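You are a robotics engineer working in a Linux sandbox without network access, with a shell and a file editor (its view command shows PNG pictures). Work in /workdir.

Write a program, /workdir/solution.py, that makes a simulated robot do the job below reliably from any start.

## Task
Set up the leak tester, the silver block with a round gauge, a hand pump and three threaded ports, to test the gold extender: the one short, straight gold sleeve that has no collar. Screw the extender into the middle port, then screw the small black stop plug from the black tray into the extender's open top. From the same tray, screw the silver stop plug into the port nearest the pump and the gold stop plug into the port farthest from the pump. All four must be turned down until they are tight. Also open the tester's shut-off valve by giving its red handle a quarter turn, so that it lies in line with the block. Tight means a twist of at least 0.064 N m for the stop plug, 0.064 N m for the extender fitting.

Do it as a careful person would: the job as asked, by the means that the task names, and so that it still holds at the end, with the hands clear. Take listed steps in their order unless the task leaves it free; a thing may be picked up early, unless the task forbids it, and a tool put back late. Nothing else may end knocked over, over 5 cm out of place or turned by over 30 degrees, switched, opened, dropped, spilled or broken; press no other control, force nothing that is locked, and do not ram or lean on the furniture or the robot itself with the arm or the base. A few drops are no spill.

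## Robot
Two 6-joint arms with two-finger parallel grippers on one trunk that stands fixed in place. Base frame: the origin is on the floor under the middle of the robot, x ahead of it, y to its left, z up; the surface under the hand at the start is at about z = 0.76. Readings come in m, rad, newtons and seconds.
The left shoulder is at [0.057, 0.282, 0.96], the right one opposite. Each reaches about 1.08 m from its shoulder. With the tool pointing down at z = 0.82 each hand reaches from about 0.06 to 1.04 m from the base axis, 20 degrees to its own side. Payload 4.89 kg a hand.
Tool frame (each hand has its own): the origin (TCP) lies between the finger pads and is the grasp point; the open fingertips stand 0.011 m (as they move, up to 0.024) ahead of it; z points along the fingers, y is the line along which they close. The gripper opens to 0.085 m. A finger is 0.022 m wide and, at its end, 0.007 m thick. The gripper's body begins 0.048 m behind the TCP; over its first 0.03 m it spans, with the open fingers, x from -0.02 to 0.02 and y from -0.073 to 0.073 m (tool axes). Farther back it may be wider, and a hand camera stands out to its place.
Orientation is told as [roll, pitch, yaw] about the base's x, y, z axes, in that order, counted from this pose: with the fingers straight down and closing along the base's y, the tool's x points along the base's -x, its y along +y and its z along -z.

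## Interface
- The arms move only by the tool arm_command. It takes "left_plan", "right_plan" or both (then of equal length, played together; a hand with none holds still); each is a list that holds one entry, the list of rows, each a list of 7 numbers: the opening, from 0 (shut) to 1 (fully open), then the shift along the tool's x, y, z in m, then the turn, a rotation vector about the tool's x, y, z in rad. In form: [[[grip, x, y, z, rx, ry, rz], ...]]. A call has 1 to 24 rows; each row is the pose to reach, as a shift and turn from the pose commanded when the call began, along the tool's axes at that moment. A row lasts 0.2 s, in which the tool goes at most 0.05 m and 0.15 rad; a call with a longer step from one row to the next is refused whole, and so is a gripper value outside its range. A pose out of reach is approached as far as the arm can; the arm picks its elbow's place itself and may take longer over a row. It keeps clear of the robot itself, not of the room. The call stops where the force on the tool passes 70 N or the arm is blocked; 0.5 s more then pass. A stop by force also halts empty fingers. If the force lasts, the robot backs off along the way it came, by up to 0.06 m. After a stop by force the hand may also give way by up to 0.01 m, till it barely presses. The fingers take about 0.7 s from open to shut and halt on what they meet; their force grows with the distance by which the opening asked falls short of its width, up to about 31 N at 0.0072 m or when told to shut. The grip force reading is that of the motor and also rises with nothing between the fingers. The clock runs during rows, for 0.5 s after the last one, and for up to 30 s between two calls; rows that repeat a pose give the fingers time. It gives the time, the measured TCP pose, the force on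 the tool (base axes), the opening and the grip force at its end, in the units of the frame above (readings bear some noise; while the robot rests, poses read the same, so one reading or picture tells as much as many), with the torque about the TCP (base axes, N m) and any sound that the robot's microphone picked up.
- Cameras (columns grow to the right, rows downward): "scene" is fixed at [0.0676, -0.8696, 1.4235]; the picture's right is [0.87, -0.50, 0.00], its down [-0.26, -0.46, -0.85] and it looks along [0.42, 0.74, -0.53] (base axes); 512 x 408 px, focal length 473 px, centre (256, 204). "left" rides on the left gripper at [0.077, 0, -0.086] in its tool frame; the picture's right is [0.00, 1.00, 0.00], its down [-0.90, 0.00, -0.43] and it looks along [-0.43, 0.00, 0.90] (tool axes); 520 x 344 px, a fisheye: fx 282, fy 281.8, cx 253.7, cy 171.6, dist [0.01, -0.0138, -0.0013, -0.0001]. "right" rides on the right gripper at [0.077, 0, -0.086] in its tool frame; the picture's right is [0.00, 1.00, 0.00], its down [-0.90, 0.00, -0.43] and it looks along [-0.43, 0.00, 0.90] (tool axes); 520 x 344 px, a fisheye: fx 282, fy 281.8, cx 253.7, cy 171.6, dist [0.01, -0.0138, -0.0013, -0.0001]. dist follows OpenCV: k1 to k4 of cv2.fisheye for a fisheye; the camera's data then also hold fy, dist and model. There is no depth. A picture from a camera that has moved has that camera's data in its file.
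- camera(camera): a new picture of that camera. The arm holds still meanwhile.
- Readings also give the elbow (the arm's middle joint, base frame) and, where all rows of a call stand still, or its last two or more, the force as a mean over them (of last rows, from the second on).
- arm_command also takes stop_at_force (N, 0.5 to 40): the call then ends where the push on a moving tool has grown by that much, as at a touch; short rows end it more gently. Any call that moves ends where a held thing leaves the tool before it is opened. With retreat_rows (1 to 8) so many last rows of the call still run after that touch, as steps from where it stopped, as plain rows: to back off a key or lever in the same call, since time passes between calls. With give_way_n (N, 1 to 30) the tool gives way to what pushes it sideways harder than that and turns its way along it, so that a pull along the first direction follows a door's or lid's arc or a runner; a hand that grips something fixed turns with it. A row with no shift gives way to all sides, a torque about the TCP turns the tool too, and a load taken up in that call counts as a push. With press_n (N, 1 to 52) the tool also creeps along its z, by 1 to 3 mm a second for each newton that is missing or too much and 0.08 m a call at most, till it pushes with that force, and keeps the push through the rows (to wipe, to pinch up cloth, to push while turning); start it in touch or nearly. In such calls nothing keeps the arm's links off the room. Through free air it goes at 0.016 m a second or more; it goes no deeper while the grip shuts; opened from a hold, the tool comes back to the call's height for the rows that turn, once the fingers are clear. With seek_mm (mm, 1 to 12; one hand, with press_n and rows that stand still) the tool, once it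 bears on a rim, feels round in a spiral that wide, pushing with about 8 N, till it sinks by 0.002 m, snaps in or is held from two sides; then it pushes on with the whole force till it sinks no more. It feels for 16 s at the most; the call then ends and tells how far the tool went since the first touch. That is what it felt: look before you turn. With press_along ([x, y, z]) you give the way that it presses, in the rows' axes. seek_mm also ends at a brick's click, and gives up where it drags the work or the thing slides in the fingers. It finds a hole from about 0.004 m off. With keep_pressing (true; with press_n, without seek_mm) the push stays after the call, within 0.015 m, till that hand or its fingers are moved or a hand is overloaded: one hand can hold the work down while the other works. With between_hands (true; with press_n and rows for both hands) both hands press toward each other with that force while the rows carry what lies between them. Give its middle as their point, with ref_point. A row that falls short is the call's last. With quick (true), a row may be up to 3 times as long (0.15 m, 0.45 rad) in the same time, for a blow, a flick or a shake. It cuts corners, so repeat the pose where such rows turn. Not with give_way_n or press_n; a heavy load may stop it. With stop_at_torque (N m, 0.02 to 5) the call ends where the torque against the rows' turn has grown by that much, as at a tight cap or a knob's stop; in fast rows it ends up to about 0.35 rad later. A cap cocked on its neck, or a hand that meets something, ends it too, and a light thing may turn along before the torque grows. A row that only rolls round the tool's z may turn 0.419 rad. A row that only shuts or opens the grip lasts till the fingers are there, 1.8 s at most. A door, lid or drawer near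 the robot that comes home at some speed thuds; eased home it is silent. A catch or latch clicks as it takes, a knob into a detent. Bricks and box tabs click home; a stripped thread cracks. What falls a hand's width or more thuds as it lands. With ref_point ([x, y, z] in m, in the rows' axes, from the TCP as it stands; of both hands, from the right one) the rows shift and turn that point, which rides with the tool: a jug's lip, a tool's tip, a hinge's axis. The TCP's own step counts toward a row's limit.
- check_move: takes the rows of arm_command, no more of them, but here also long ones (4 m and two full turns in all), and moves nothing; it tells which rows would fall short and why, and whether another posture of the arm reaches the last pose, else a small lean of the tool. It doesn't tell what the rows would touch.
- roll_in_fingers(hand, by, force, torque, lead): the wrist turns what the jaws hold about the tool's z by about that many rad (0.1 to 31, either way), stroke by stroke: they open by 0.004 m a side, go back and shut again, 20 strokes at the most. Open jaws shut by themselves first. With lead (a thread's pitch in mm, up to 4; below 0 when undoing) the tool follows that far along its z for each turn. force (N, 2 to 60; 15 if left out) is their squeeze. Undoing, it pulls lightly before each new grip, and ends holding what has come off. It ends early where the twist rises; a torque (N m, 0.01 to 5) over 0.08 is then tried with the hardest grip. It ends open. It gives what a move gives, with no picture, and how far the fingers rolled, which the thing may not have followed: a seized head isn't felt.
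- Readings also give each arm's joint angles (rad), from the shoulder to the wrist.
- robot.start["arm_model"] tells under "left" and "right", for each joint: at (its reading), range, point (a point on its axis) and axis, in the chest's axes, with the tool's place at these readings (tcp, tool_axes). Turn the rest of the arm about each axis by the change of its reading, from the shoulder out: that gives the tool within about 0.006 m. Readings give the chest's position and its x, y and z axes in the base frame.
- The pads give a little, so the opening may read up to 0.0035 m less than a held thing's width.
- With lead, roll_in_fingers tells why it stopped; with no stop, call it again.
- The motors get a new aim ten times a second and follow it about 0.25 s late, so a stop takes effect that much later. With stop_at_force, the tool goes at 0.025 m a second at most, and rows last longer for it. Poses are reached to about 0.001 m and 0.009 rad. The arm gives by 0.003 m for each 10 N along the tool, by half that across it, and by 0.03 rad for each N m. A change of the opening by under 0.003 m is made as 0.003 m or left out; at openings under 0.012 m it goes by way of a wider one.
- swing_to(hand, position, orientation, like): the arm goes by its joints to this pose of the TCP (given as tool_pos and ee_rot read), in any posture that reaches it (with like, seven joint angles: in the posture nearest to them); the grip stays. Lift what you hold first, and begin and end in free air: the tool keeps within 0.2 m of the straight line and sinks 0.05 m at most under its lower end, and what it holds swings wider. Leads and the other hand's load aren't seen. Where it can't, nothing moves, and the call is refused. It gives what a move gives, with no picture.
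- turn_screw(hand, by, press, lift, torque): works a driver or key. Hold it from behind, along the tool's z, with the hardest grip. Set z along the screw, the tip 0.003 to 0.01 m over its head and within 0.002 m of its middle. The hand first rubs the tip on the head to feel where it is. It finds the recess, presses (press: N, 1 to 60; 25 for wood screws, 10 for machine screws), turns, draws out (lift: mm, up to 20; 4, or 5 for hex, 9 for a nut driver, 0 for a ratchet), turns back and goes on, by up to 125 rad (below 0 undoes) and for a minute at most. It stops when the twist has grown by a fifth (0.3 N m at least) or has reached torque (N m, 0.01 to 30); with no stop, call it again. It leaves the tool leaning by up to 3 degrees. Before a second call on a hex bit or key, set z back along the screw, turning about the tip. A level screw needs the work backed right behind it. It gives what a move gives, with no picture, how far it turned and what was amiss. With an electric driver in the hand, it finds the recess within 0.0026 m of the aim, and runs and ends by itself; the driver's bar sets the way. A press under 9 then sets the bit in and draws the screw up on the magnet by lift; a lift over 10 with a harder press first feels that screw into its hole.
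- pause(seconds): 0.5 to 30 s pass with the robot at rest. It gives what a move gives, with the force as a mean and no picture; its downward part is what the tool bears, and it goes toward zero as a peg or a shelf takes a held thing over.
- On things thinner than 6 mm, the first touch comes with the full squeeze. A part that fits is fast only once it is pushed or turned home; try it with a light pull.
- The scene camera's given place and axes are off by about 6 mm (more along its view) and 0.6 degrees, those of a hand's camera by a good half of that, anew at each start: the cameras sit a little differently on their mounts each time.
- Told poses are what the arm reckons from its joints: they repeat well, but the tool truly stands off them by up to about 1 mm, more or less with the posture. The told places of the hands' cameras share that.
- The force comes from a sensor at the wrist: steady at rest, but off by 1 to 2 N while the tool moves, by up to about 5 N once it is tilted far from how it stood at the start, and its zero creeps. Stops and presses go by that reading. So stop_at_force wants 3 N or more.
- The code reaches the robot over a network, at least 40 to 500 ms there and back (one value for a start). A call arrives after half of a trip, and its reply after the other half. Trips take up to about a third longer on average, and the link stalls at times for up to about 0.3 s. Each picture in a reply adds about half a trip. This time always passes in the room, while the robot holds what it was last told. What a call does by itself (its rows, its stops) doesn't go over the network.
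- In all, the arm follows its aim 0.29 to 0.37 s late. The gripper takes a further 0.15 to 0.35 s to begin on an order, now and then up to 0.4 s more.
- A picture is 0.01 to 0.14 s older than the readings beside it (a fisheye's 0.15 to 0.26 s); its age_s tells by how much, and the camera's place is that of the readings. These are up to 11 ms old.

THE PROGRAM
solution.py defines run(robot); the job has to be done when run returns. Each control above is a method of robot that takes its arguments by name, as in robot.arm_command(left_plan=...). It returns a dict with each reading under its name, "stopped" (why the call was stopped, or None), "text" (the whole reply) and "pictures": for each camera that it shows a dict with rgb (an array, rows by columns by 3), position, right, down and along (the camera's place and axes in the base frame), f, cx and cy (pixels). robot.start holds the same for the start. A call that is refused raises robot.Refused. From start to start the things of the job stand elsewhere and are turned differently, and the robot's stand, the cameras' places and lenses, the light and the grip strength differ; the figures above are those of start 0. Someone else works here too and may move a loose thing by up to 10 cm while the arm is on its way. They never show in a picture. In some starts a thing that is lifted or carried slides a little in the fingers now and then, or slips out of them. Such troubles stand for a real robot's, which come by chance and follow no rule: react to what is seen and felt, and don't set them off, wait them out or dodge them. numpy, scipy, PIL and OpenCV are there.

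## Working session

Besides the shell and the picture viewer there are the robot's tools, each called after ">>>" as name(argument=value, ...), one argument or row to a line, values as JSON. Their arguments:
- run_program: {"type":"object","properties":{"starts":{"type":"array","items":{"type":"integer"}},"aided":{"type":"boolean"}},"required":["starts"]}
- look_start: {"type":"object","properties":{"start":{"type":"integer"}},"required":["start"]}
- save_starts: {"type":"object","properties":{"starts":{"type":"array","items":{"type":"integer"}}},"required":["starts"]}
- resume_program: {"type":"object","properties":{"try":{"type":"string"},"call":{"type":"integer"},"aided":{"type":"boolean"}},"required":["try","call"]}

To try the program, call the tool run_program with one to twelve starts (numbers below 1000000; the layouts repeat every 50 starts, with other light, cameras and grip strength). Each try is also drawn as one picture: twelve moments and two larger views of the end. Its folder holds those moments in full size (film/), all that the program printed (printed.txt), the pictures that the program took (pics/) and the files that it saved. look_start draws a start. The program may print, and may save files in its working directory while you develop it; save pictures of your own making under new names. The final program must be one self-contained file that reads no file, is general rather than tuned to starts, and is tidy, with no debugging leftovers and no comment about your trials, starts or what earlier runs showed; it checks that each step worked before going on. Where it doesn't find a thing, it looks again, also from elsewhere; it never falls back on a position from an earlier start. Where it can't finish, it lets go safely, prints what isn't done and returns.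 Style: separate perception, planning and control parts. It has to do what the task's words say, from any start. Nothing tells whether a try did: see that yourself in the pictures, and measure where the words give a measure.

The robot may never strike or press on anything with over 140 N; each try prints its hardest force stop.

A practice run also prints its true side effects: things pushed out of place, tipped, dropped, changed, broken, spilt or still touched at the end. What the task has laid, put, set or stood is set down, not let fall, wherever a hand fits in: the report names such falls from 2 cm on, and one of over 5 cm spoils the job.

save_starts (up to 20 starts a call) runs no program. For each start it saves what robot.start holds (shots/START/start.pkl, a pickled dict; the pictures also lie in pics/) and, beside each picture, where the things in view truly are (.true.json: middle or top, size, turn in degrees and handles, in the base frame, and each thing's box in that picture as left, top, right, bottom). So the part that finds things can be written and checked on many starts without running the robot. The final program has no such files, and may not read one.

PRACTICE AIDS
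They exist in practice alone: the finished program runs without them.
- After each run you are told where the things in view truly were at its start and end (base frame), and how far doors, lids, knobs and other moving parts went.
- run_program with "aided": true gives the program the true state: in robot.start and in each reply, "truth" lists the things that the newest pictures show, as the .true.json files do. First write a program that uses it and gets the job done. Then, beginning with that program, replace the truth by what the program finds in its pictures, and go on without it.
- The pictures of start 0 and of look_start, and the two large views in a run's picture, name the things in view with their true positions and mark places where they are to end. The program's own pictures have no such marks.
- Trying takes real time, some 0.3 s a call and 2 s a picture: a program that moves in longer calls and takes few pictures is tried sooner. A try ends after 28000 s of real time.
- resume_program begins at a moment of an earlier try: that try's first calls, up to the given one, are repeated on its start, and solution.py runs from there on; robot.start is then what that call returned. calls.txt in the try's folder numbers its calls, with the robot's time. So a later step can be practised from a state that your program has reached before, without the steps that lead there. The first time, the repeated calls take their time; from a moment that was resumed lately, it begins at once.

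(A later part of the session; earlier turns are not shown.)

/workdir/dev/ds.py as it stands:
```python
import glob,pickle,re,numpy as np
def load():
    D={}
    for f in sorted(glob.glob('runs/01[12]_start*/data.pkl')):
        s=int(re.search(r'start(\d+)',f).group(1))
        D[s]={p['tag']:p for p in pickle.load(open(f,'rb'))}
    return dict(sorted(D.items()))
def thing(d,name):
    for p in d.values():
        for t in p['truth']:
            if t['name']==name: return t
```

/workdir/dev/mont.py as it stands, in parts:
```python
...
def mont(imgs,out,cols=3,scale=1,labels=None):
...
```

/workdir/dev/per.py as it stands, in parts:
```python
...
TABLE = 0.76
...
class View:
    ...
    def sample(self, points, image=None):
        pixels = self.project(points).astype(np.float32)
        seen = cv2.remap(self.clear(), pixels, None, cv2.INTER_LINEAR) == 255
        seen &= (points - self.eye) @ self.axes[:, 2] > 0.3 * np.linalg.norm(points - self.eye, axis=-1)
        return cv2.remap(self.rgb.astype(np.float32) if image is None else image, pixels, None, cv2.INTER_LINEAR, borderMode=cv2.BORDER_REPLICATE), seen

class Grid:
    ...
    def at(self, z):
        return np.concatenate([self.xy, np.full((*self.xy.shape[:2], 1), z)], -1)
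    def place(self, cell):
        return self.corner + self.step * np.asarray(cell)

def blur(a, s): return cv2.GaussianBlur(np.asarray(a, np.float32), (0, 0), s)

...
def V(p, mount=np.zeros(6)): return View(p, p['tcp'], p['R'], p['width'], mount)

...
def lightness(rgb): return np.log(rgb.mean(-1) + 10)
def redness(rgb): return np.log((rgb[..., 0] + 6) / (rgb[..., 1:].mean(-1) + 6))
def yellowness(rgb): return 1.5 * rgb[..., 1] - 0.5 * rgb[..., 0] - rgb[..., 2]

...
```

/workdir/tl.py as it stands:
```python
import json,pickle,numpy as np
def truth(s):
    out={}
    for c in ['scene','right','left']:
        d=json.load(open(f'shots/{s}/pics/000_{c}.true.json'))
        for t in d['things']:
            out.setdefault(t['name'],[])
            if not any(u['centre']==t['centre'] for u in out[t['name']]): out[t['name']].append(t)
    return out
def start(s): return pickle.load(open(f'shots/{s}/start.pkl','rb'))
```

```bash
cd /workdir && cat >> dev/per.py <<'EOF'

def ring_kernel(radius, step, width=0.0004):
    n = int(radius / step + 3 * width / step) + 2
    x, y = np.mgrid[-n:n + 1, -n:n + 1] * step
    r = np.hypot(x, y) + 1e-9
    w = np.exp(-0.5 * ((r - radius) / max(width, 0.6 * step)) ** 2)
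    w /= w.sum()
    return w, w * x / r, w * y / r

def rim_score(shade, step, rims, soft, smooth=0.0005):
    gx, gy = np.gradient(blur(shade, smooth / step), step * 1000)
    size = np.hypot(gx, gy) + soft
    total = 0
    for radius, weight in rims:
        _, kx, ky = ring_kernel(radius, step)
        total = total + weight * (cv2.filter2D(gx / size, -1, kx) + cv2.filter2D(gy / size, -1, ky))
    return total / sum(abs(w) for _, w in rims)

LOOKS = {
 'extender': (lambda c: np.sqrt(c[..., :2].mean(-1)) / 5, ((0.0087, -1), (0.0054, 0.4)), 0.1, 0.0005),
 'port': (lambda c: np.log(c[..., 2] + 20), ((0.0058, 1), (0.0103, -0.5)), 0.05, 0.0005),
 'bright': (lambda c: np.sqrt(c[..., :2].mean(-1)) / 5, ((0.009, -1),(0.0028,0.15)), 0.1, 0.0005),
 'black': (lambda c: np.log(c.mean(-1) + 10), ((0.0027, 1),), 0.06, 0.0007),
}
def find_round(views, kind, centre, z, half, step=0.0003):
    shade, rims, soft, smooth = LOOKS[kind]
    grid = Grid(centre, half + 0.013, step)
    score = np.mean([rim_score(shade(v.sample(grid.at(z))[0]), step, rims, soft, smooth) for v in views], 0)
    score[np.abs(grid.xy - centre[:2]).max(-1) > half] = -1
    cell = np.unravel_index(score.argmax(), score.shape)
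    s2 = score.copy(); s2[np.linalg.norm(grid.xy - grid.place(cell), axis=-1) < 0.005] = -1
    return float(score[cell]), grid.place(cell), s2.max()

def extender_candidates(view):
    step = 0.001
    grid = Grid(view.tcp + [0.05, 0, 0], (0.26, 0.32), step)
    gold, seen = view.sample(grid.at(0.78), yellowness(view.rgb.astype(np.float32)))
    gold = np.clip(gold, 0, 50)
    inner = cv2.filter2D(gold, -1, ring_kernel(0.007, step, 0.001)[0])
    outer = cv2.dilate(blur(gold, 1.5), (ring_kernel(0.0145, step, 0.0006)[0] > 0.004).astype(np.uint8))
    score = (inner - outer) * cv2.erode(seen.astype(np.uint8), np.ones((11, 11)))
    peaks = np.argwhere((score == cv2.dilate(score, np.ones((25, 25)))) & (score > 2))
    return sorted([(float(score[tuple(p)]), grid.place(p)) for p in peaks], key=lambda c: -c[0])
EOF
cat > dev/t_round.py <<'EOF'
import sys,time; sys.path.insert(0,'dev')
from ds import *; from per import *
D=load(); M=pickle.load(open('dev/mounts.pkl','rb'))
for kind,z,items in (('extender',.78,[('Rc0',None),('Rc1',None),('Rc2',None),('Re0',None),('Re1',None)]),
   ('port',.801,[(t,[0,y,0]) for t in ('Lt0','Lp2') for y in (-.046,0,.046)]+[('Lp1',[0,.046,0])]),
   ('bright',.775,[(t,o) for t in ('Lc0','Ly0','Ly2') for o in ([-.148,-.144,0],[-.15,-.065,0])]),
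   ('black',.775,[(t,[-.166,-.085,0]) for t in ('Lc0','Lc1','Lc2','Ly0','Ly1','Ly2')])):
    print(kind,items)
    for s,d in D.items():
        P=d['Rs0']['P']; out=[]
        for tag,o in items:
            c=np.array(thing(d,'extender fitting')['centre']) if o is None else P+o
            sc,xy,s2=find_round([V(d[tag],M[s,tag[0]])],kind,c,z,0.016 if kind!='black' else 0.04)
            out.append('%.2f/%.2f %4.1f %4.1f'%(sc,s2,*((xy-c[:2])*1e3)))
        print('%2d'%s,' | '.join(out))
import tl
EOF
cat > dev/t_ext.py <<'EOF'
import sys,time; sys.path.insert(0,'dev'); sys.path.insert(0,'.')
from ds import *; from per import *
D=load(); M=pickle.load(open('dev/mounts.pkl','rb'))
for s,d in D.items():
    E=np.array(thing(d,'extender fitting')['centre'])
    for tag in ('Rs0','Rs1','Ls0','Ls1'):
        if tag in d:
            c=extender_candidates(V(d[tag]))
            print(s,tag,[('*' if np.linalg.norm(xy-E[:2])<.015 else '')+'%.0f'%sc for sc,xy in c[:6]])
EOF
sed -i '$d' dev/t_round.py; python3 dev/t_round.py; python3 dev/t_ext.py
```

```text
extender [('Rc0', None), ('Rc1', None), ('Rc2', None), ('Re0', None), ('Re1', None)]
 0 0.82/0.18  0.6  0.3 | 0.83/0.18  0.9  0.0 | 0.83/0.17  0.9  0.6 | 0.80/0.21  0.3  0.3 | 0.78/0.15  0.6  0.0
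 6 0.86/0.12 -0.3  0.6 | 0.83/0.13 -0.3  0.0 | 0.86/0.14  0.0  0.6 | 0.85/0.13 -0.6  0.3 | 0.81/0.15 -0.6  0.0
 9 0.73/0.14  0.0 -0.3 | 0.78/0.16  0.6 -0.9 | 0.79/0.14  0.3  0.3 | 0.78/0.13  0.3  0.0 | 0.73/0.15  0.3 -0.9
11 0.84/0.14 -0.9 -0.3 | 0.83/0.15  0.0 -0.9 | 0.84/0.15 -0.3 -0.3 | 0.85/0.13 -0.6 -0.3 | 0.79/0.18 -0.6 -0.9
15 0.79/0.13 -0.9  0.3 | 0.76/0.17  0.0 -0.6 | 0.83/0.16  0.0  0.3 | 0.75/0.13 -0.9  0.3 | 0.70/0.16 -0.9 -0.3
20 0.85/0.26 -0.6  0.3 | 0.84/0.16  0.0 -0.3 | 0.86/0.20 -0.3  0.6 | 0.83/0.21 -0.6  0.3 | 0.78/0.20 -0.6 -0.3
25 0.84/0.23 -0.3 -0.6 | 0.81/0.22  0.3 -1.2 | 0.84/0.23  0.0 -0.6 | 0.82/0.30 -0.3 -0.6 | 0.75/0.25  0.0 -1.2
27 0.86/0.23  0.3  0.3 | 0.84/0.17  0.9 -0.3 | 0.86/0.18  0.6  0.6 | 0.85/0.22  0.3  0.3 | 0.80/0.22  0.3 -0.6
29 0.70/0.25 -6.6 -0.9 | 0.68/0.13 -1.8 -7.2 | 0.70/0.23 -2.1  5.4 | 0.58/0.25 -8.7 -0.9 | 0.51/0.26 -6.6 -7.5
32 0.84/0.23 -0.3 -0.6 | 0.83/0.18  0.3 -1.2 | 0.86/0.22 -0.3 -0.6 | 0.84/0.24 -0.3 -0.6 | 0.80/0.24 -0.3 -1.2
35 0.81/0.18 -0.9 -0.6 | 0.82/0.17 -0.3 -1.2 | 0.82/0.18 -0.3 -0.3 | 0.83/0.22 -0.6 -0.3 | 0.78/0.21 -0.9 -0.9
39 0.80/0.16  0.0 -0.3 | 0.79/0.17  0.6 -0.6 | 0.79/0.17  0.3  0.0 | 0.78/0.20  0.0 -0.3 | 0.76/0.27  0.3 -0.9
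port [('Lt0', [0, -0.046, 0]), ('Lt0', [0, 0, 0]), ('Lt0', [0, 0.046, 0]), ('Lp2', [0, -0.046, 0]), ('Lp2', [0, 0, 0]), ('Lp2', [0, 0.046, 0]), ('Lp1', [0, 0.046, 0])]
 0 0.80/0.33  0.0 -0.3 | 0.87/0.27 -0.3 -0.6 | 0.78/0.24 -0.3 -0.6 | 0.79/0.33  0.3 -0.3 | 0.73/0.27 -0.9 -0.3 | 0.79/0.31 -0.6 -0.6 | 0.73/0.25 -0.6 -0.3
 6 0.72/0.30 -1.2  0.3 | 0.73/0.24 -0.6  0.0 | 0.64/0.25 -0.3 -0.3 | 0.75/0.31 -0.6  0.6 | 0.75/0.30 -0.9  0.3 | 0.69/0.31 -0.3 -0.3 | 0.67/0.33 -0.6  0.0
 9 0.72/0.33 -0.3  0.3 | 0.77/0.33  0.0  0.0 | 0.70/0.31  0.3  0.0 | 0.74/0.33 -0.3  1.2 | 0.71/0.30 -0.9  1.2 | 0.73/0.30  0.6  0.9 | 0.63/0.29 -0.3  0.3
11 0.82/0.30 -1.2 -0.6 | 0.81/0.26 -1.2 -0.6 | 0.70/0.31 -1.5 -0.6 | 0.82/0.31 -0.6  0.0 | 0.75/0.27 -1.2  0.0 | 0.71/0.25 -1.2  0.0 | 0.61/0.22 -1.2 -0.3
15 0.78/0.32 -0.9  0.0 | 0.75/0.28 -0.6  0.0 | 0.65/0.29 -0.6 -0.3 | 0.81/0.30 -0.6  0.9 | 0.70/0.25 -1.8 -0.3 | 0.73/0.30 -0.6 -0.3 | 0.60/0.24 -0.6  0.3
20 0.73/0.30 -1.5 -1.5 | 0.70/0.30 -0.9 -1.8 | 0.68/0.27 -0.3 -2.1 | 0.77/0.32 -0.3 -0.9 | 0.68/0.21 -0.6 -1.2 | 0.77/0.27  0.6 -1.5 | 0.68/0.23 -0.3 -1.2
25 0.76/0.27 -0.6  0.0 | 0.70/0.30 -0.6 -0.3 | 0.68/0.30  0.0 -0.3 | 0.78/0.30  0.0  0.3 | 0.65/0.21 -1.2 -0.3 | 0.71/0.27  0.0 -0.3 | 0.68/0.29  0.0 -0.3
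27 0.80/0.29 -0.3  0.0 | 0.81/0.29 -0.3 -0.3 | 0.70/0.31 -0.3 -0.6 | 0.82/0.33  0.0  0.3 | 0.71/0.27 -0.9 -0.3 | 0.74/0.29 -0.3 -0.9 | 0.65/0.27 -0.3 -0.6
29 0.76/0.33 -0.3  0.3 | 0.81/0.28 -0.6  0.3 | 0.73/0.26 -0.9  0.3 | 0.79/0.36 -0.6  0.3 | 0.73/0.28 -1.5  0.0 | 0.71/0.29 -1.5 -0.3 | 0.57/0.25 -1.8  0.3
32 0.78/0.27 -0.9  0.9 | 0.78/0.28 -0.6  0.9 | 0.71/0.29 -0.3  0.3 | 0.80/0.31 -0.6  1.2 | 0.70/0.27 -1.2  0.6 | 0.74/0.25 -0.3  0.0 | 0.61/0.22 -0.9  0.3
35 0.76/0.30 -0.3  1.2 | 0.69/0.29 -1.2  0.9 | 0.72/0.29 -0.9  0.9 | 0.80/0.32  0.0  0.9 | 0.69/0.23 -1.2  0.6 | 0.75/0.25 -0.6  0.3 | 0.66/0.21 -0.6  0.6
39 0.75/0.26  0.0  0.0 | 0.70/0.26  0.0  0.0 | 0.71/0.29 -0.6 -0.6 | 0.77/0.30  0.0  0.0 | 0.68/0.29 -1.5 -0.6 | 0.75/0.27 -0.6 -0.6 | 0.67/0.21 -0.9 -0.6
bright [('Lc0', [-0.148, -0.144, 0]), ('Lc0', [-0.15, -0.065, 0]), ('Ly0', [-0.148, -0.144, 0]), ('Ly0', [-0.15, -0.065, 0]), ('Ly2', [-0.148, -0.144, 0]), ('Ly2', [-0.15, -0.065, 0])]
 0 0.84/0.26 -0.3 -0.3 | 0.82/0.23  0.0 -0.6 | 0.85/0.21 -0.3 -0.3 | 0.84/0.26 -0.3 -0.6 | 0.79/0.23  0.0  0.0 | 0.81/0.25  0.3 -0.9
 6 0.77/0.23 -1.2  0.3 | 0.75/0.25  0.0  0.0 | 0.82/0.25 -1.5  0.9 | 0.76/0.31  0.0  0.0 | 0.78/0.22 -1.2  0.6 | 0.73/0.26  0.0  0.0
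 9 0.82/0.19 -0.3  1.2 | 0.80/0.21  0.9  0.6 | 0.86/0.23 -0.3  1.2 | 0.84/0.24  0.9  0.6 | 0.84/0.22 -0.6  1.5 | 0.80/0.21  0.6  0.6
11 0.83/0.21 -1.2  0.3 | 0.80/0.20 -0.6  0.3 | 0.85/0.23 -1.5  0.3 | 0.80/0.25 -0.9  0.3 | 0.81/0.22 -1.2  0.3 | 0.80/0.21 -0.6  0.3
15 0.81/0.20 -1.2  0.6 | 0.78/0.19  0.0 -0.3 | 0.80/0.23 -1.5  0.9 | 0.78/0.25 -0.3 -0.3 | 0.79/0.21 -1.2  1.2 | 0.80/0.18  0.0 -0.3
20 0.82/0.21 -0.9 -1.2 | 0.81/0.20  0.9 -1.2 | 0.85/0.22 -1.2 -0.6 | 0.81/0.23  0.6 -1.2 | 0.84/0.21 -1.2 -0.9 | 0.79/0.19  0.3 -1.5
25 0.82/0.26 -0.6  0.0 | 0.80/0.19  0.9 -0.3 | 0.85/0.25 -1.2  0.3 | 0.82/0.25  0.3  0.0 | 0.80/0.21 -0.6  0.3 | 0.79/0.20  0.6 -0.3
27 0.83/0.22 -0.6  0.3 | 0.80/0.21  0.3 -0.6 | 0.85/0.24 -0.9  0.6 | 0.81/0.26  0.0 -0.6 | 0.82/0.23 -0.9  0.6 | 0.79/0.25  0.0 -0.9
29 0.83/0.21 -0.6  0.6 | 0.81/0.21 -0.6  0.3 | 0.84/0.24 -0.9  0.6 | 0.84/0.24 -0.9  0.3 | 0.80/0.25 -1.2  0.9 | 0.81/0.19 -0.6  0.0
32 0.83/0.23 -1.2  0.9 | 0.79/0.20  0.3  0.6 | 0.84/0.28 -1.5  1.5 | 0.81/0.24  0.0  0.3 | 0.77/0.21 -1.5  1.8 | 0.78/0.19  0.0  0.0
35 0.81/0.20 -0.3  1.2 | 0.82/0.20  0.0  0.6 | 0.83/0.26 -0.6  1.2 | 0.82/0.24 -0.3  0.6 | 0.81/0.23 -0.6  1.2 | 0.82/0.18  0.0  0.3
39 0.81/0.22 -0.3  0.0 | 0.82/0.21  0.6 -0.3 | 0.83/0.23 -0.6  0.0 | 0.84/0.24  0.0 -0.6 | 0.80/0.21 -0.6  0.3 | 0.84/0.20  0.0 -0.6
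black [('Lc0', [-0.166, -0.085, 0]), ('Lc1', [-0.166, -0.085, 0]), ('Lc2', [-0.166, -0.085, 0]), ('Ly0', [-0.166, -0.085, 0]), ('Ly1', [-0.166, -0.085, 0]), ('Ly2', [-0.166, -0.085, 0])]
 0 0.78/0.60 -0.6 -0.9 | 0.78/0.66 -0.6 -1.5 | 0.82/0.66 -0.3 -0.9 | 0.83/0.66 -0.6 -1.2 | 0.86/0.67 -0.9 -0.6 | 0.71/0.67  0.0 -0.9
 6 0.69/0.61 -1.2 -0.3 | 0.66/0.59 -0.9  0.0 | 0.67/0.64 -0.3  0.3 | 0.76/0.65 -1.2  0.3 | 0.83/0.65 -1.2  0.0 | 0.62/0.60 -12.0 -4.5
 9 0.72/0.69 -0.3  0.6 | 0.78/0.64  0.3  0.3 | 0.78/0.70  0.6  0.9 | 0.82/0.73  0.0  0.6 | 0.82/0.80 -0.3  0.3 | 0.74/0.67  0.0  0.6
11 0.77/0.60 -1.5  0.0 | 0.72/0.55 -1.5 -0.3 | 0.71/0.61 -1.2  0.0 | 0.81/0.64 -1.8 -0.3 | 0.82/0.74 -1.5  0.0 | 0.72/0.71 -1.2 -0.3
15 0.69/0.61 -0.9 -0.9 | 0.73/0.72 -0.9 -0.6 | 0.74/0.63 -0.6  0.0 | 0.77/0.66 -0.9 -0.3 | 0.80/0.62 -0.9 -0.3 | 0.73/0.62 16.8 19.2
20 0.70/0.68 -0.3 -1.8 | 0.80/0.58  0.0 -1.5 | 0.77/0.58  0.0 -0.9 | 0.79/0.66 -0.3 -1.5 | 0.83/0.70 -0.6 -1.2 | 0.72/0.61 -0.3 -1.5
25 0.75/0.60  0.0 -0.3 | 0.79/0.60 -0.3 -0.6 | 0.70/0.61 -0.6  0.0 | 0.79/0.69 -0.6 -0.3 | 0.82/0.75 -0.6 -0.6 | 0.73/0.61 -0.3 -0.3
27 0.74/0.62 -0.6 -0.9 | 0.80/0.59 -0.3 -0.9 | 0.75/0.65  0.0 -0.6 | 0.81/0.63 -0.6 -0.6 | 0.82/0.71 -0.9 -0.6 | 0.73/0.68 16.2 18.6
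29 0.82/0.55 -1.2 -0.3 | 0.78/0.72 -0.6 -0.6 | 0.81/0.72 -0.6  0.3 | 0.85/0.72 -1.2  0.0 | 0.86/0.74 -1.5  0.3 | 0.75/0.66 -1.2  0.0
32 0.67/0.58 -0.3  0.3 | 0.82/0.77  0.3  0.0 | 0.78/0.67  0.0  0.6 | 0.86/0.69 -0.9  0.6 | 0.83/0.75 -1.2  0.3 | 0.72/0.71 -0.6  0.0
35 0.71/0.70 15.9 20.1 | 0.84/0.72 -0.3  0.0 | 0.78/0.64  0.0  0.6 | 0.87/0.68 -0.6  0.3 | 0.84/0.70 -0.9  0.6 | 0.71/0.71 16.5 19.8
39 0.76/0.53 -0.3 -0.6 | 0.83/0.76 -0.6 -0.9 | 0.82/0.61 -0.3 -0.3 | 0.87/0.67 -0.6 -0.9 | 0.87/0.72 -1.2 -0.6 | 0.73/0.71 16.5 19.2
0 Rs0 ['30', '29', '*26', '10', '4', '4']
0 Ls0 ['33', '23', '22', '9', '8', '7']
6 Rs0 ['*32', '17', '6', '3', '3', '3']
6 Ls0 ['*26', '14', '8', '7', '7', '7']
9 Rs0 ['4', '2']
9 Rs1 ['*27', '26', '10', '5', '3', '3']
9 Ls0 []
9 Ls1 ['38', '16', '14', '10', '8', '7']
11 Rs0 ['*37', '16', '9', '5', '5', '4']
11 Ls0 ['28', '21', '9', '9', '8', '6']
15 Rs0 ['28', '3', '3', '3', '3', '2']
15 Ls0 ['27', '14', '11', '9', '7', '6']
20 Rs0 ['21', '11', '9', '*3', '2', '2']
20 Rs1 ['*39', '37', '30', '10', '5', '5']
20 Ls0 []
20 Ls1 ['29', '27', '17', '9', '8', '6']
25 Rs0 ['*27', '6', '6', '4', '2']
25 Rs1 ['*33', '11', '7', '6', '4', '4']
25 Ls0 ['39', '25', '10', '7', '3', '2']
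25 Ls1 ['18', '13', '8', '7', '6']
27 Rs0 ['*31', '18', '10', '9', '4', '4']
27 Ls0 ['27', '21', '7', '7', '6', '6']
29 Rs0 ['29', '*29', '8', '5', '5', '4']
29 Ls0 ['35', '11', '11', '9', '9', '9']
32 Rs0 ['20', '15', '7', '6', '4', '3']
32 Rs1 ['28', '*13', '11', '7', '6', '5']
32 Ls0 ['36', '12', '8', '8', '8', '5']
32 Ls1 ['26', '10', '10', '9', '8', '7']
35 Rs0 ['*34', '31', '8', '6', '5', '5']
35 Ls0 ['29', '14', '11', '10', '7', '6']
39 Rs0 ['36', '35', '*26', '8', '4', '4']
39 Ls0 ['28', '21', '11', '9', '8', '7']
```

```bash
cd /workdir
cat >> dev/per.py <<'EOF'

def clutter_map(views, centre):
    grid = Grid(centre, 0.04, 0.001)
    away = np.linalg.norm(grid.xy - centre[:2], axis=-1)
    maps = []
    for view in views:
        rgb, seen = view.sample(grid.at(0.774))
        rgb = blur(rgb, 0.8)
        light, red = lightness(rgb), blur(redness(rgb), 1.0)
        near = (away > 0.012) & (away < 0.022)
        wood_light, wood_red = np.median(light[near]), np.median(red[near])
        edges = np.hypot(*np.gradient(light))
        odd = np.maximum.reduce([(wood_red - red) / (wood_red + 0.1) / 0.3 - 1, (light - wood_light) / 0.35 - 1, edges / 0.12 - 1])
        maps.append(np.clip(odd, 0, 1) * seen)
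    return grid, np.mean(maps, 0) * (away > 0.0125)

def bare_map(view):
    grid = Grid(view.tcp, (0.3, 0.36), 0.002)
    rgb, seen = view.sample(grid.at(TABLE), blur(view.rgb, 1.0))
    light, red = blur(lightness(rgb), 1.0), blur(redness(rgb), 1.5)
    edges = (np.hypot(*np.gradient(light)) > 0.05) | (np.hypot(*np.gradient(red)) > 0.035)
    calm = cv2.erode((seen & ~edges).astype(np.uint8), np.ones((5, 5)), borderValue=0)
    return grid, calm, rgb
EOF
cat > /tmp/a.py <<'EOF'
import sys,time; sys.path.insert(0,'dev')
from ds import *; from per import *; from mont import mont
D=load(); M=pickle.load(open('dev/mounts.pkl','rb')); ims=[]; lab=[]
M[29,'R']=np.array([-0.7,-4.8,10.6,-8.4,1.3,0.5])*1e-3+np.array([0,.0075,-.015,0,0,0])
pickle.dump(M,open('dev/mounts.pkl','wb'))
for s,d in D.items():
    E=np.array(thing(d,'extender fitting')['centre'])
    vs=[V(d[t],M[s,'R']) for t in ('Rc0','Rc1','Rc2')]
    g,c=clutter_map(vs,E)
    ims.append(np.clip(255*(vs[0].sample(g.at(.774))[0]/255)**.7,0,255).astype(np.uint8)); ims.append((c*255).astype(np.uint8)); lab+= [s,'']
mont(ims,'v/m.png',8,2.4,lab)
ims=[]
for s in (0,9,20,25,32,39):
    for tag in ('Ls','Rs'):
        d=D[s]; v=V(d[tag+'1' if tag+'1' in d else tag+'0'])
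        g,calm,rgb=bare_map(v)
        im=np.clip(255*(rgb/255)**.7,0,255).astype(np.uint8); im[calm==0,2]=200
        ims.append(im)
mont(ims,'v/m2.png',4,1)
EOF
python3 /tmp/a.py
```

```text
(no output)
```

View /workdir/v/m.png

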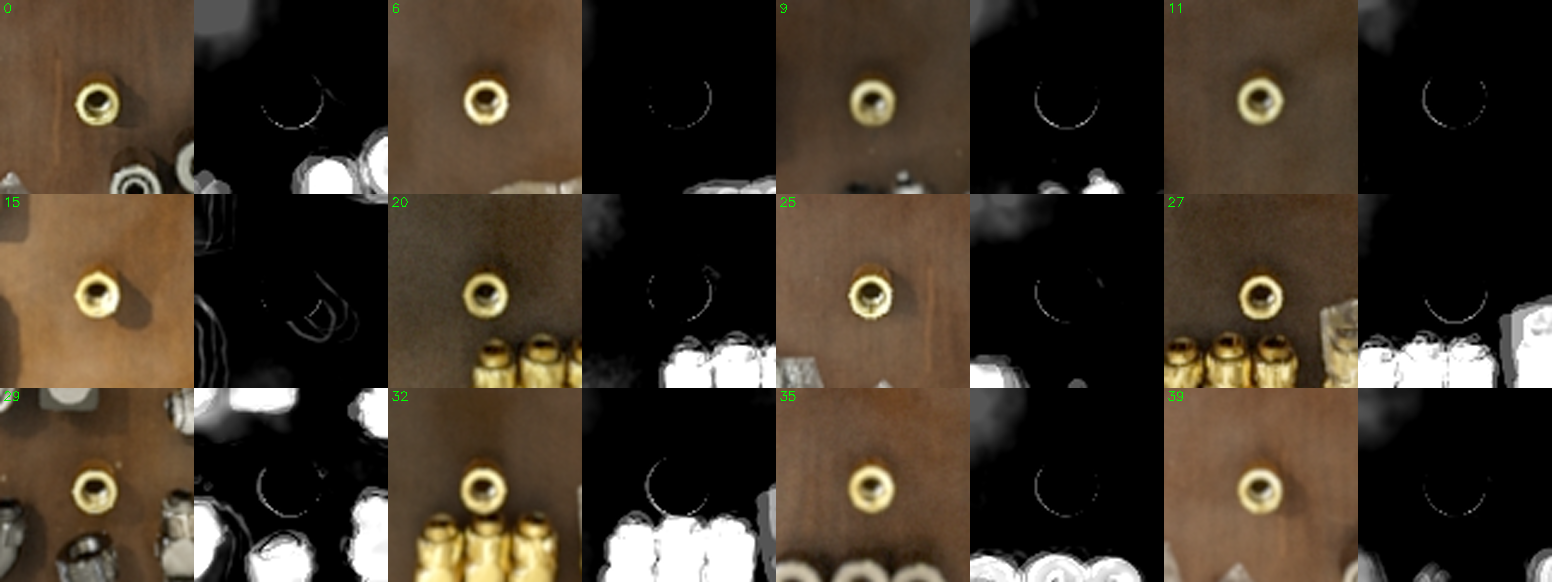

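View /workdir/v/m2.png

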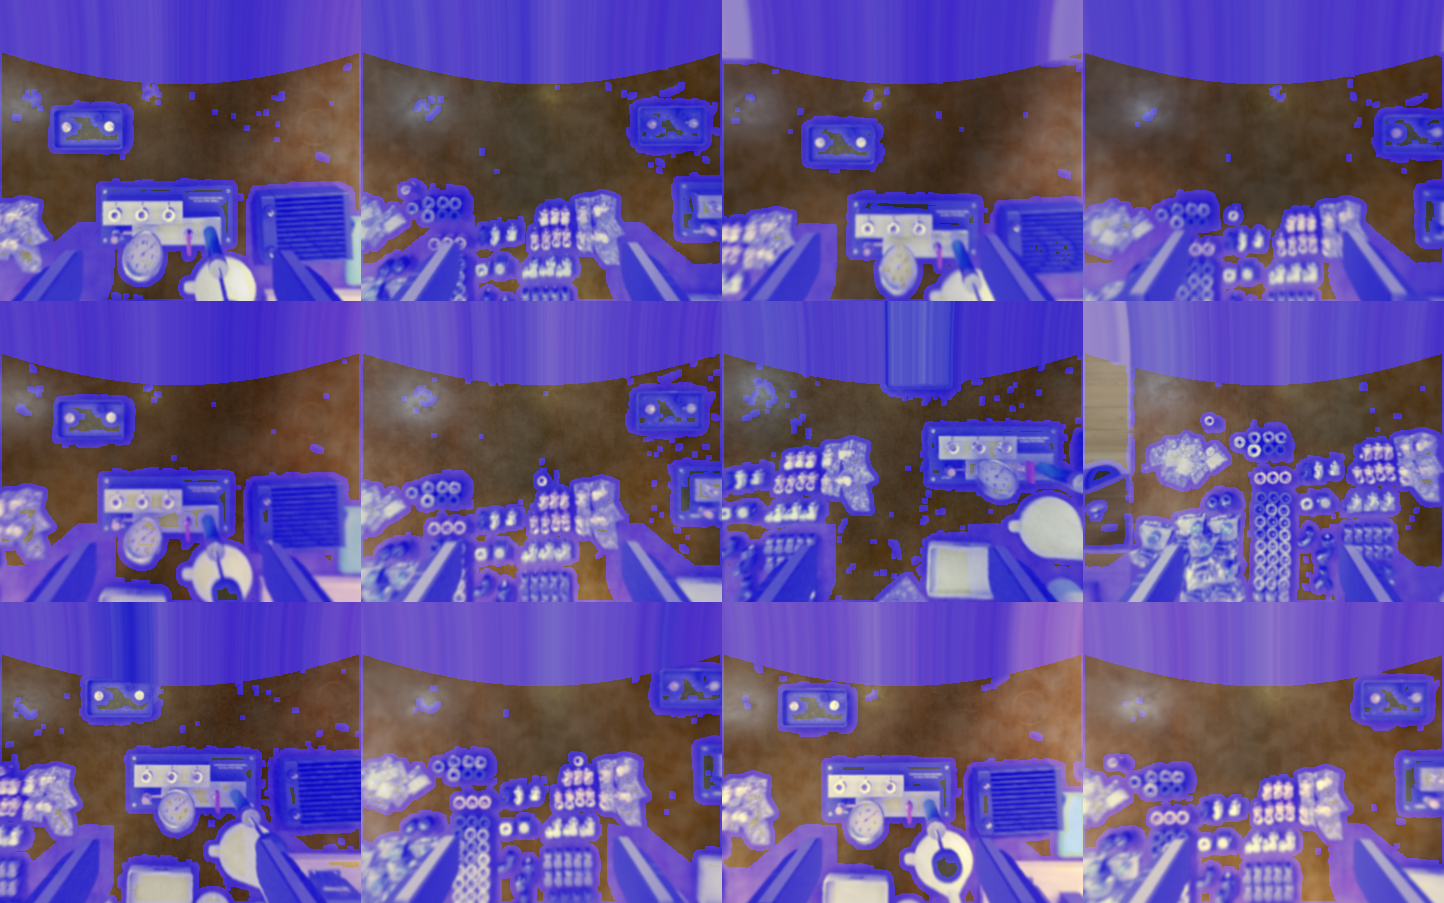

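```bash
cd /workdir && cat >> dev/per.py <<'EOF'

def round_things(views, kind, centre, z, half, least, step=0.0003):
    shade, rims, soft, smooth = LOOKS[kind]
    grid = Grid(centre, np.asarray(half) + 0.013, step)
    score = 0
    for view in views:
        rgb, seen = view.sample(grid.at(z))
        score = score + seen * rim_score(shade(rgb), step, rims, soft, smooth) / len(views)
    score = (score * (np.abs(grid.xy - centre[:2]) <= half).all(-1)).astype(np.float32)
    n = int(0.012 / step)
    peaks = np.argwhere((score > least) & (score == cv2.dilate(score, np.ones((n, n)))))
    return sorted([(float(score[tuple(p)]), np.array([*grid.place(p), z])) for p in peaks], key=lambda c: -c[0])

def around(view, centre, radii, n=16):
    a = np.arange(n * 4) * np.pi / (2 * n)
    points = centre + np.array(radii)[:, None, None] * np.stack([np.cos(a), np.sin(a), 0 * a], -1)
    return view.sample(points)[0].reshape(len(radii), n, 4, 3).mean((0, 2))
def goldness(rgb): return np.log((rgb[..., 1] + 8) / (rgb[..., 2] + 8))
def profile(view, c):
    return [around(view, c, np.array(r) * 1e-3) for r in ((0.5, 1.2, 1.8), (3.9, 4.4), (6.5, 7.2), (10.5, 11.5))]
EOF
cat > /tmp/a.py <<'EOF'
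import sys,time; sys.path.insert(0,'dev')
from ds import *; from per import *; from mont import mont
D=load(); M=pickle.load(open('dev/mounts.pkl','rb'))
np.set_printoptions(precision=2,suppress=True,linewidth=200)
from collections import defaultdict
R=defaultdict(list)
for s,d in D.items():
    P=d['Rs0']['P']; Y=P+[-.145,-.105,0]; E=np.array(thing(d,'extender fitting')['centre'])
    pl={'gold':P+[-.148,-.144,0],'silver':P+[-.15,-.065,0],'black':P+[-.166,-.085,0],'ext':E}
    name=lambda c:next((k for k,p in pl.items() if np.linalg.norm(p[:2]-c[:2])<.007),'other')
    for tag in ('Lc0','Lc1','Lc2','Ly0','Ly2'):
        v=V(d[tag],M[s,'L'])
        floor=np.median(v.sample(Grid(Y,(.022,.048),.002).at(.764))[0].reshape(-1,3),0)
        for sc,c in round_things([v],'black',Y,.775,(.03,.056),.45,.0004):
            a,b,e,o=map(lightness,profile(v,c)); h=(b+e)/2
            R['black-det',name(c)].append([sc,(np.sort(h)[1]-a.mean())/(h.std()+.04),h.mean()-lightness(floor)])
        for sc,c in round_things([v],'bright',Y,.775,(.03,.056),.35,.0004):
            pr=profile(v,c); a,b,e,o=map(lightness,pr)
            R['bright-det',name(c)].append([sc,max(goldness(x.mean(0)) for x in pr[:3])-goldness(floor),goldness(pr[0].mean(0))-goldness(floor),goldness(pr[0].mean(0)),e.mean()-lightness(floor)])
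    for tag in ('Rc0','Rc1','Rc2','Re0','Rd0','Rd1','Lc0','Ly0','Lt1'):
        v=V(d[tag],M[s,tag[0]])
        for sc,c in round_things([v],'extender',v.tcp,.78,(.07,.09),.45,.0005):
            pr=profile(v,c); a,b,e,o=map(lightness,pr)
            g=max(goldness(x.mean(0)) for x in pr[:3])
            R['ext-det',name(c)+('-gold' if g>.3 else '')].append([sc,g,np.median(e)-np.sort(b)[3],np.median(e)-np.sort(o)[-3],np.sort(e-o)[1]])
for k in sorted(R):
    x=np.array(R[k]); print(k,len(x),'min',x.min(0),'p5',np.percentile(x,5,axis=0),'p95',np.percentile(x,95,axis=0),'max',x.max(0))
x=np.array(R['ext-det','other-gold']); print(x[np.argsort(-x[:,0])][:12])
EOF
python3 /tmp/a.py
```

```text
('black-det', 'black') 60 min [ 0.6   1.39 -0.66] p5 [ 0.67  2.53 -0.63] p95 [ 0.84 10.43 -0.4 ] max [ 0.87 13.91 -0.36]
('black-det', 'gold') 53 min [ 0.45 -1.1  -0.08] p5 [ 0.48 -0.89  0.43] p95 [0.73 6.33 1.32] max [0.75 8.6  1.39]
('black-det', 'other') 459 min [ 0.45 -0.46 -1.08] p5 [ 0.46 -0.09 -0.61] p95 [0.58 0.83 0.29] max [0.72 1.8  0.5 ]
('black-det', 'silver') 56 min [ 0.45 -1.06 -0.11] p5 [ 0.47 -0.82  0.02] p95 [0.73 5.08 1.08] max [0.76 5.83 1.18]
('bright-det', 'black') 1 min [ 0.44  0.    0.    0.17 -0.37] p5 [ 0.44  0.    0.    0.17 -0.37] p95 [ 0.44  0.    0.    0.17 -0.37] max [ 0.44  0.    0.    0.17 -0.37]
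('bright-det', 'gold') 60 min [0.54 0.2  0.13 0.25 0.34] p5 [0.59 0.25 0.19 0.37 0.54] p95 [0.85 0.62 0.62 0.77 1.38] max [0.85 0.69 0.69 0.8  1.4 ]
('bright-det', 'silver') 54 min [ 0.37 -0.01 -0.03  0.15 -0.04] p5 [ 0.43  0.02 -0.    0.15  0.1 ] p95 [0.83 0.15 0.14 0.33 1.13] max [0.84 0.18 0.16 0.35 1.22]
('ext-det', 'ext-gold') 51 min [0.73 0.41 0.96 0.78 0.65] p5 [0.76 0.42 1.18 0.89 0.74] p95 [0.86 0.85 2.43 1.71 1.56] max [0.86 0.94 2.48 1.77 1.7 ]
('ext-det', 'gold-gold') 24 min [0.59 0.41 0.03 1.07 1.06] p5 [0.61 0.47 0.05 1.08 1.09] p95 [0.69 0.8  0.26 1.49 1.46] max [0.71 0.81 0.28 1.53 1.49]
('ext-det', 'other') 18 min [ 0.45  0.   -0.   -0.2  -0.47] p5 [ 0.45  0.06  0.   -0.14 -0.33] p95 [0.59 0.29 1.13 0.97 0.95] max [0.59 0.3  1.42 0.97 0.96]
('ext-det', 'other-gold') 63 min [ 0.45  0.3   0.15 -0.14 -0.87] p5 [ 0.45  0.51  0.28 -0.02 -0.21] p95 [0.71 1.1  1.51 0.63 0.25] max [0.72 1.21 2.02 0.66 0.43]
('ext-det', 'silver') 22 min [0.54 0.16 0.03 0.89 0.86] p5 [0.54 0.18 0.06 0.91 0.93] p95 [0.66 0.27 0.33 1.39 1.26] max [0.68 0.28 0.42 1.46 1.34]
('ext-det', 'silver-gold') 2 min [0.59 0.32 0.13 1.19 1.19] p5 [0.59 0.32 0.13 1.19 1.19] p95 [0.63 0.33 0.17 1.21 1.24] max [0.63 0.33 0.17 1.21 1.25]
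[[0.72 0.75 1.12 0.62 0.22]
 [0.72 0.84 1.25 0.59 0.22]
 [0.71 0.72 1.19 0.56 0.24]
 [0.71 0.61 1.   0.65 0.21]
 [0.71 0.82 1.21 0.32 0.26]
 [0.7  0.77 0.97 0.43 0.18]
 [0.68 0.92 0.97 0.46 0.1 ]
 [0.68 0.77 1.12 0.46 0.09]
 [0.68 0.75 1.08 0.35 0.21]
 [0.67 0.7  0.93 0.39 0.23]
 [0.67 0.87 0.87 0.57 0.09]
 [0.67 0.93 1.04 0.38 0.26]]
```

```bash
cd /workdir
python3 - <<'EOF'
import tl,numpy as np
np.set_printoptions(precision=3,suppress=True,linewidth=200)
s0=tl.start(0); print([k for k in s0]); print(s0['arm_model']['left'])
out=[]
for s in range(40):
    T=tl.truth(s); st=tl.start(s)
    E=np.array(T['extender fitting'][0]['centre'][:2]); P=np.array(T['second test port'][0]['centre'][:2])
    r=np.array([.06,-.42]); l=np.array([.06,.42]); n=np.linalg.norm
    out.append('%2d E(%.2f,%.2f) ER %.2f EL %.2f PR %.2f PL %.2f'%(s,*E,n(E-r),n(E-l),n(P-r),n(P-l)))
for i in range(0,40,2): print(out[i],' | ',out[i+1])
A=np.array([[*tl.start(s)['chest position'],*tl.start(s)['left_tool_pos'],*tl.start(s)['right_tool_pos'],*tl.start(s)['left_ee_rot']] for s in range(40)]); print(A.min(0)); print(A.max(0))
EOF
cat dev/e7.py
```

```text
['stopped', 'text', 'time', 'left_tool_pos', 'left_ee_rot', 'left_force', 'left_wrist_torque', 'left_width', 'left_finger_force', 'left_joint angles', 'left_elbow', 'right_tool_pos', 'right_ee_rot', 'right_force', 'right_wrist_torque', 'right_width', 'right_finger_force', 'right_joint angles', 'right_elbow', 'chest position', 'chest axes', 'pictures', 'arm_model']
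{'at': [0.02409, 0.12008, 0.0, 1.44566, 1.56626, 1.57045, 0.02391], 'range': [[-2.96706, 2.96706], [-1.65806, 1.95477], [0.0, 0.0], [0.03491, 2.86234], [-1.15192, 4.76475], [-2.96706, 2.96706], [-3.05433, 3.05433]], 'point': [[0.06, 0.42, 0.0], [0.0567, 0.282, 0.0], [0.0567, 0.282, 0.0], [0.1107, 0.4118, 0.4219], [0.5026, 0.4024, 0.424], [0.4995, 0.2754, 0.424], [0.5996, 0.273, 0.324]], 'axis': [[0.0, 0.0, -1.0], [0.024, 0.9997, 0.0], [0.0, 0.0, 0.0], [0.024, 0.9997, 0.0], [-0.024, -0.9997, 0.0], [0.9997, -0.024, 0.0006], [-0.0006, 0.0003, 1.0]], 'slides': [False, False, False, False, False, False, False], 'tcp': [0.5997, 0.2729, 0.182], 'tool_axes': [[-1.0, 0.0001, -0.0006], [0.0001, 1.0, -0.0003], [0.0006, -0.0003, -1.0]]}
 0 E(0.52,-0.51) ER 0.47 EL 1.04 PR 0.71 PL 0.58  |   1 E(0.52,-0.27) ER 0.49 EL 0.83 PR 0.75 PL 0.55
 2 E(0.52,-0.25) ER 0.49 EL 0.81 PR 0.72 PL 0.51  |   3 E(0.48,-0.27) ER 0.44 EL 0.81 PR 0.72 PL 0.51
 4 E(0.52,-0.12) ER 0.55 EL 0.71 PR 0.79 PL 0.53  |   5 E(0.51,-0.53) ER 0.46 EL 1.05 PR 0.71 PL 0.58
 6 E(0.50,-0.09) ER 0.55 EL 0.67 PR 0.79 PL 0.53  |   7 E(0.48,-0.28) ER 0.45 EL 0.81 PR 0.76 PL 0.49
 8 E(0.45,-0.14) ER 0.48 EL 0.69 PR 0.72 PL 0.51  |   9 E(0.81,-0.31) ER 0.76 EL 1.04 PR 0.93 PL 0.78
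10 E(0.46,-0.27) ER 0.43 EL 0.79 PR 0.68 PL 0.54  |  11 E(0.51,-0.26) ER 0.48 EL 0.81 PR 0.79 PL 0.53
12 E(0.46,-0.30) ER 0.42 EL 0.83 PR 0.68 PL 0.54  |  13 E(0.48,-0.26) ER 0.45 EL 0.80 PR 0.68 PL 0.54
14 E(0.55,-0.26) ER 0.52 EL 0.84 PR 0.79 PL 0.53  |  15 E(0.67,-0.10) ER 0.68 EL 0.80 PR 0.72 PL 0.51
16 E(0.45,-0.14) ER 0.48 EL 0.69 PR 0.68 PL 0.54  |  17 E(0.46,-0.24) ER 0.43 EL 0.77 PR 0.72 PL 0.51
18 E(0.53,-0.28) ER 0.49 EL 0.84 PR 0.71 PL 0.58  |  19 E(0.46,-0.25) ER 0.43 EL 0.78 PR 0.68 PL 0.54
20 E(0.73,-0.25) ER 0.69 EL 0.95 PR 0.86 PL 0.75  |  21 E(0.77,-0.28) ER 0.73 EL 1.00 PR 0.93 PL 0.78
22 E(0.52,-0.20) ER 0.51 EL 0.77 PR 0.76 PL 0.49  |  23 E(0.60,-0.40) ER 0.54 EL 0.98 PR 0.86 PL 0.62
24 E(0.52,-0.25) ER 0.49 EL 0.81 PR 0.76 PL 0.49  |  25 E(0.61,-0.35) ER 0.56 EL 0.95 PR 0.93 PL 0.60
26 E(0.47,-0.18) ER 0.47 EL 0.73 PR 0.68 PL 0.54  |  27 E(0.54,-0.16) ER 0.54 EL 0.75 PR 0.75 PL 0.55
28 E(0.46,-0.12) ER 0.50 EL 0.67 PR 0.72 PL 0.51  |  29 E(0.67,-0.27) ER 0.62 EL 0.92 PR 0.72 PL 0.51
30 E(0.49,-0.26) ER 0.46 EL 0.80 PR 0.72 PL 0.51  |  31 E(0.48,-0.23) ER 0.46 EL 0.77 PR 0.68 PL 0.54
32 E(0.69,-0.18) ER 0.68 EL 0.87 PR 0.86 PL 0.69  |  33 E(0.50,-0.17) ER 0.51 EL 0.73 PR 0.76 PL 0.49
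34 E(0.52,-0.26) ER 0.49 EL 0.82 PR 0.75 PL 0.55  |  35 E(0.45,-0.38) ER 0.40 EL 0.89 PR 0.72 PL 0.51
36 E(0.45,-0.19) ER 0.45 EL 0.73 PR 0.68 PL 0.54  |  37 E(0.48,-0.23) ER 0.46 EL 0.77 PR 0.76 PL 0.49
38 E(0.51,-0.21) ER 0.49 EL 0.78 PR 0.71 PL 0.58  |  39 E(0.47,-0.54) ER 0.42 EL 1.04 PR 0.68 PL 0.54
[-0.    -0.     0.96   0.465  0.229  1.062  0.467 -0.22   1.061 -0.002 -0.002 -0.002]
[0.    0.    0.96  0.64  0.54  1.17  0.633 0.026 1.169 0.003 0.002 0.002]
def run(robot):
    P = np.array([0.545, 0.155, 0])
    a = Arm(robot, 'left'); a.watch = ['stop plug']
    G = P + [-0.148, -0.144, 0]; H = P + [0, -0.046, 0]
    a.move(G + [0, 0, 0.9], ori(0), 0.026 / 0.085)
    a.move(G + [0, 0, 0.82], hold=1); a.shot('above')
    a.move(G + [0, 0, 0.7935], step=0.01, hold=1); a.show('down')
    a.setgrip(0); a.show('shut'); a.shot('held0')
    a.move(G + [0, 0, 0.88]); a.show('lift'); a.shot('held1')
    a.move(H + [0, 0, 0.88], ori(0.4)); a.move(H + [0, 0, 0.85], hold=1); a.shot('over')
    for off in (0.004, 0.003, 0.0025, 0.002, 0.0015, 0.001, 0):
        a.move(H + [-off, 0, 0.836], ori(0.4), hold=1)
        a.move(H + [-off, 0, 0.826], step=0.0007, stop_at_force=4); a.show('touch %.4f' % off)
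        a.send([[0, 0, 0, 0, 0, 0, 0]] * 4, press_n=4); a.show('press')
        a.send([[0, 0, 0, 0, 0, 0, 0.1 * i] for i in range(1, 9)], press_n=4); a.show('turn')
        a.shot('o%d' % (off * 10000))
        a.send([[0, 0, 0, -0.003, 0, 0, 0]] * 3); a.show('pull')
        if a.r['left_force'][2] < -2.5: break
    a.send([[0, 0, 0, 0.0018, 0, 0, 0]] * 3); a.show('relax')
    a.setgrip(0.021); a.show('open')
    a.cp = a.pos
    a.move(H + [0, 0, 0.8295], ori(0.4)); a.show('ready')
    o, c = 0.021 / 0.085, 0.0125 / 0.085
    for k in range(5):
        rows = []
        for i in range(4):
            d = i * 0.765 * 0.000213; e = d + 0.765 * 0.000213
            rows += [[c, 0, 0, d, 0, 0, 0], [c, 0, 0, d, 0, 0, 0.4], [c, 0, 0, d, 0, 0, 0.8], [o, 0, 0, d, 0, 0, 0.8], [o, 0, 0, d, 0, 0, 0.4], [o, 0, 0, e, 0, 0, 0]]
        try: a.send(rows)
        except robot.Refused as ex:
            print(ex)
            for r in rows: r[3] = 0
            a.send(rows); a.move(a.cp - [0, 0, e])
        a.show('strokes')
    for k in range(5):
        a.setgrip(0)
        for i in range(8):
            a.send([[0, 0, 0, 0, 0, 0, 0.05], [0, 0, 0, 0, 0, 0, 0.1]]); 
            if k > 1: a.show('step')
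        a.setgrip(0.021); a.show('open'); a.move(a.cp, ori(0.4), turn=0.4)
    a.shot('end')
    a.move(a.cp + [0, 0, 0.07], ori(0))
    a.rest()
    a.save('shots.pkl')
```

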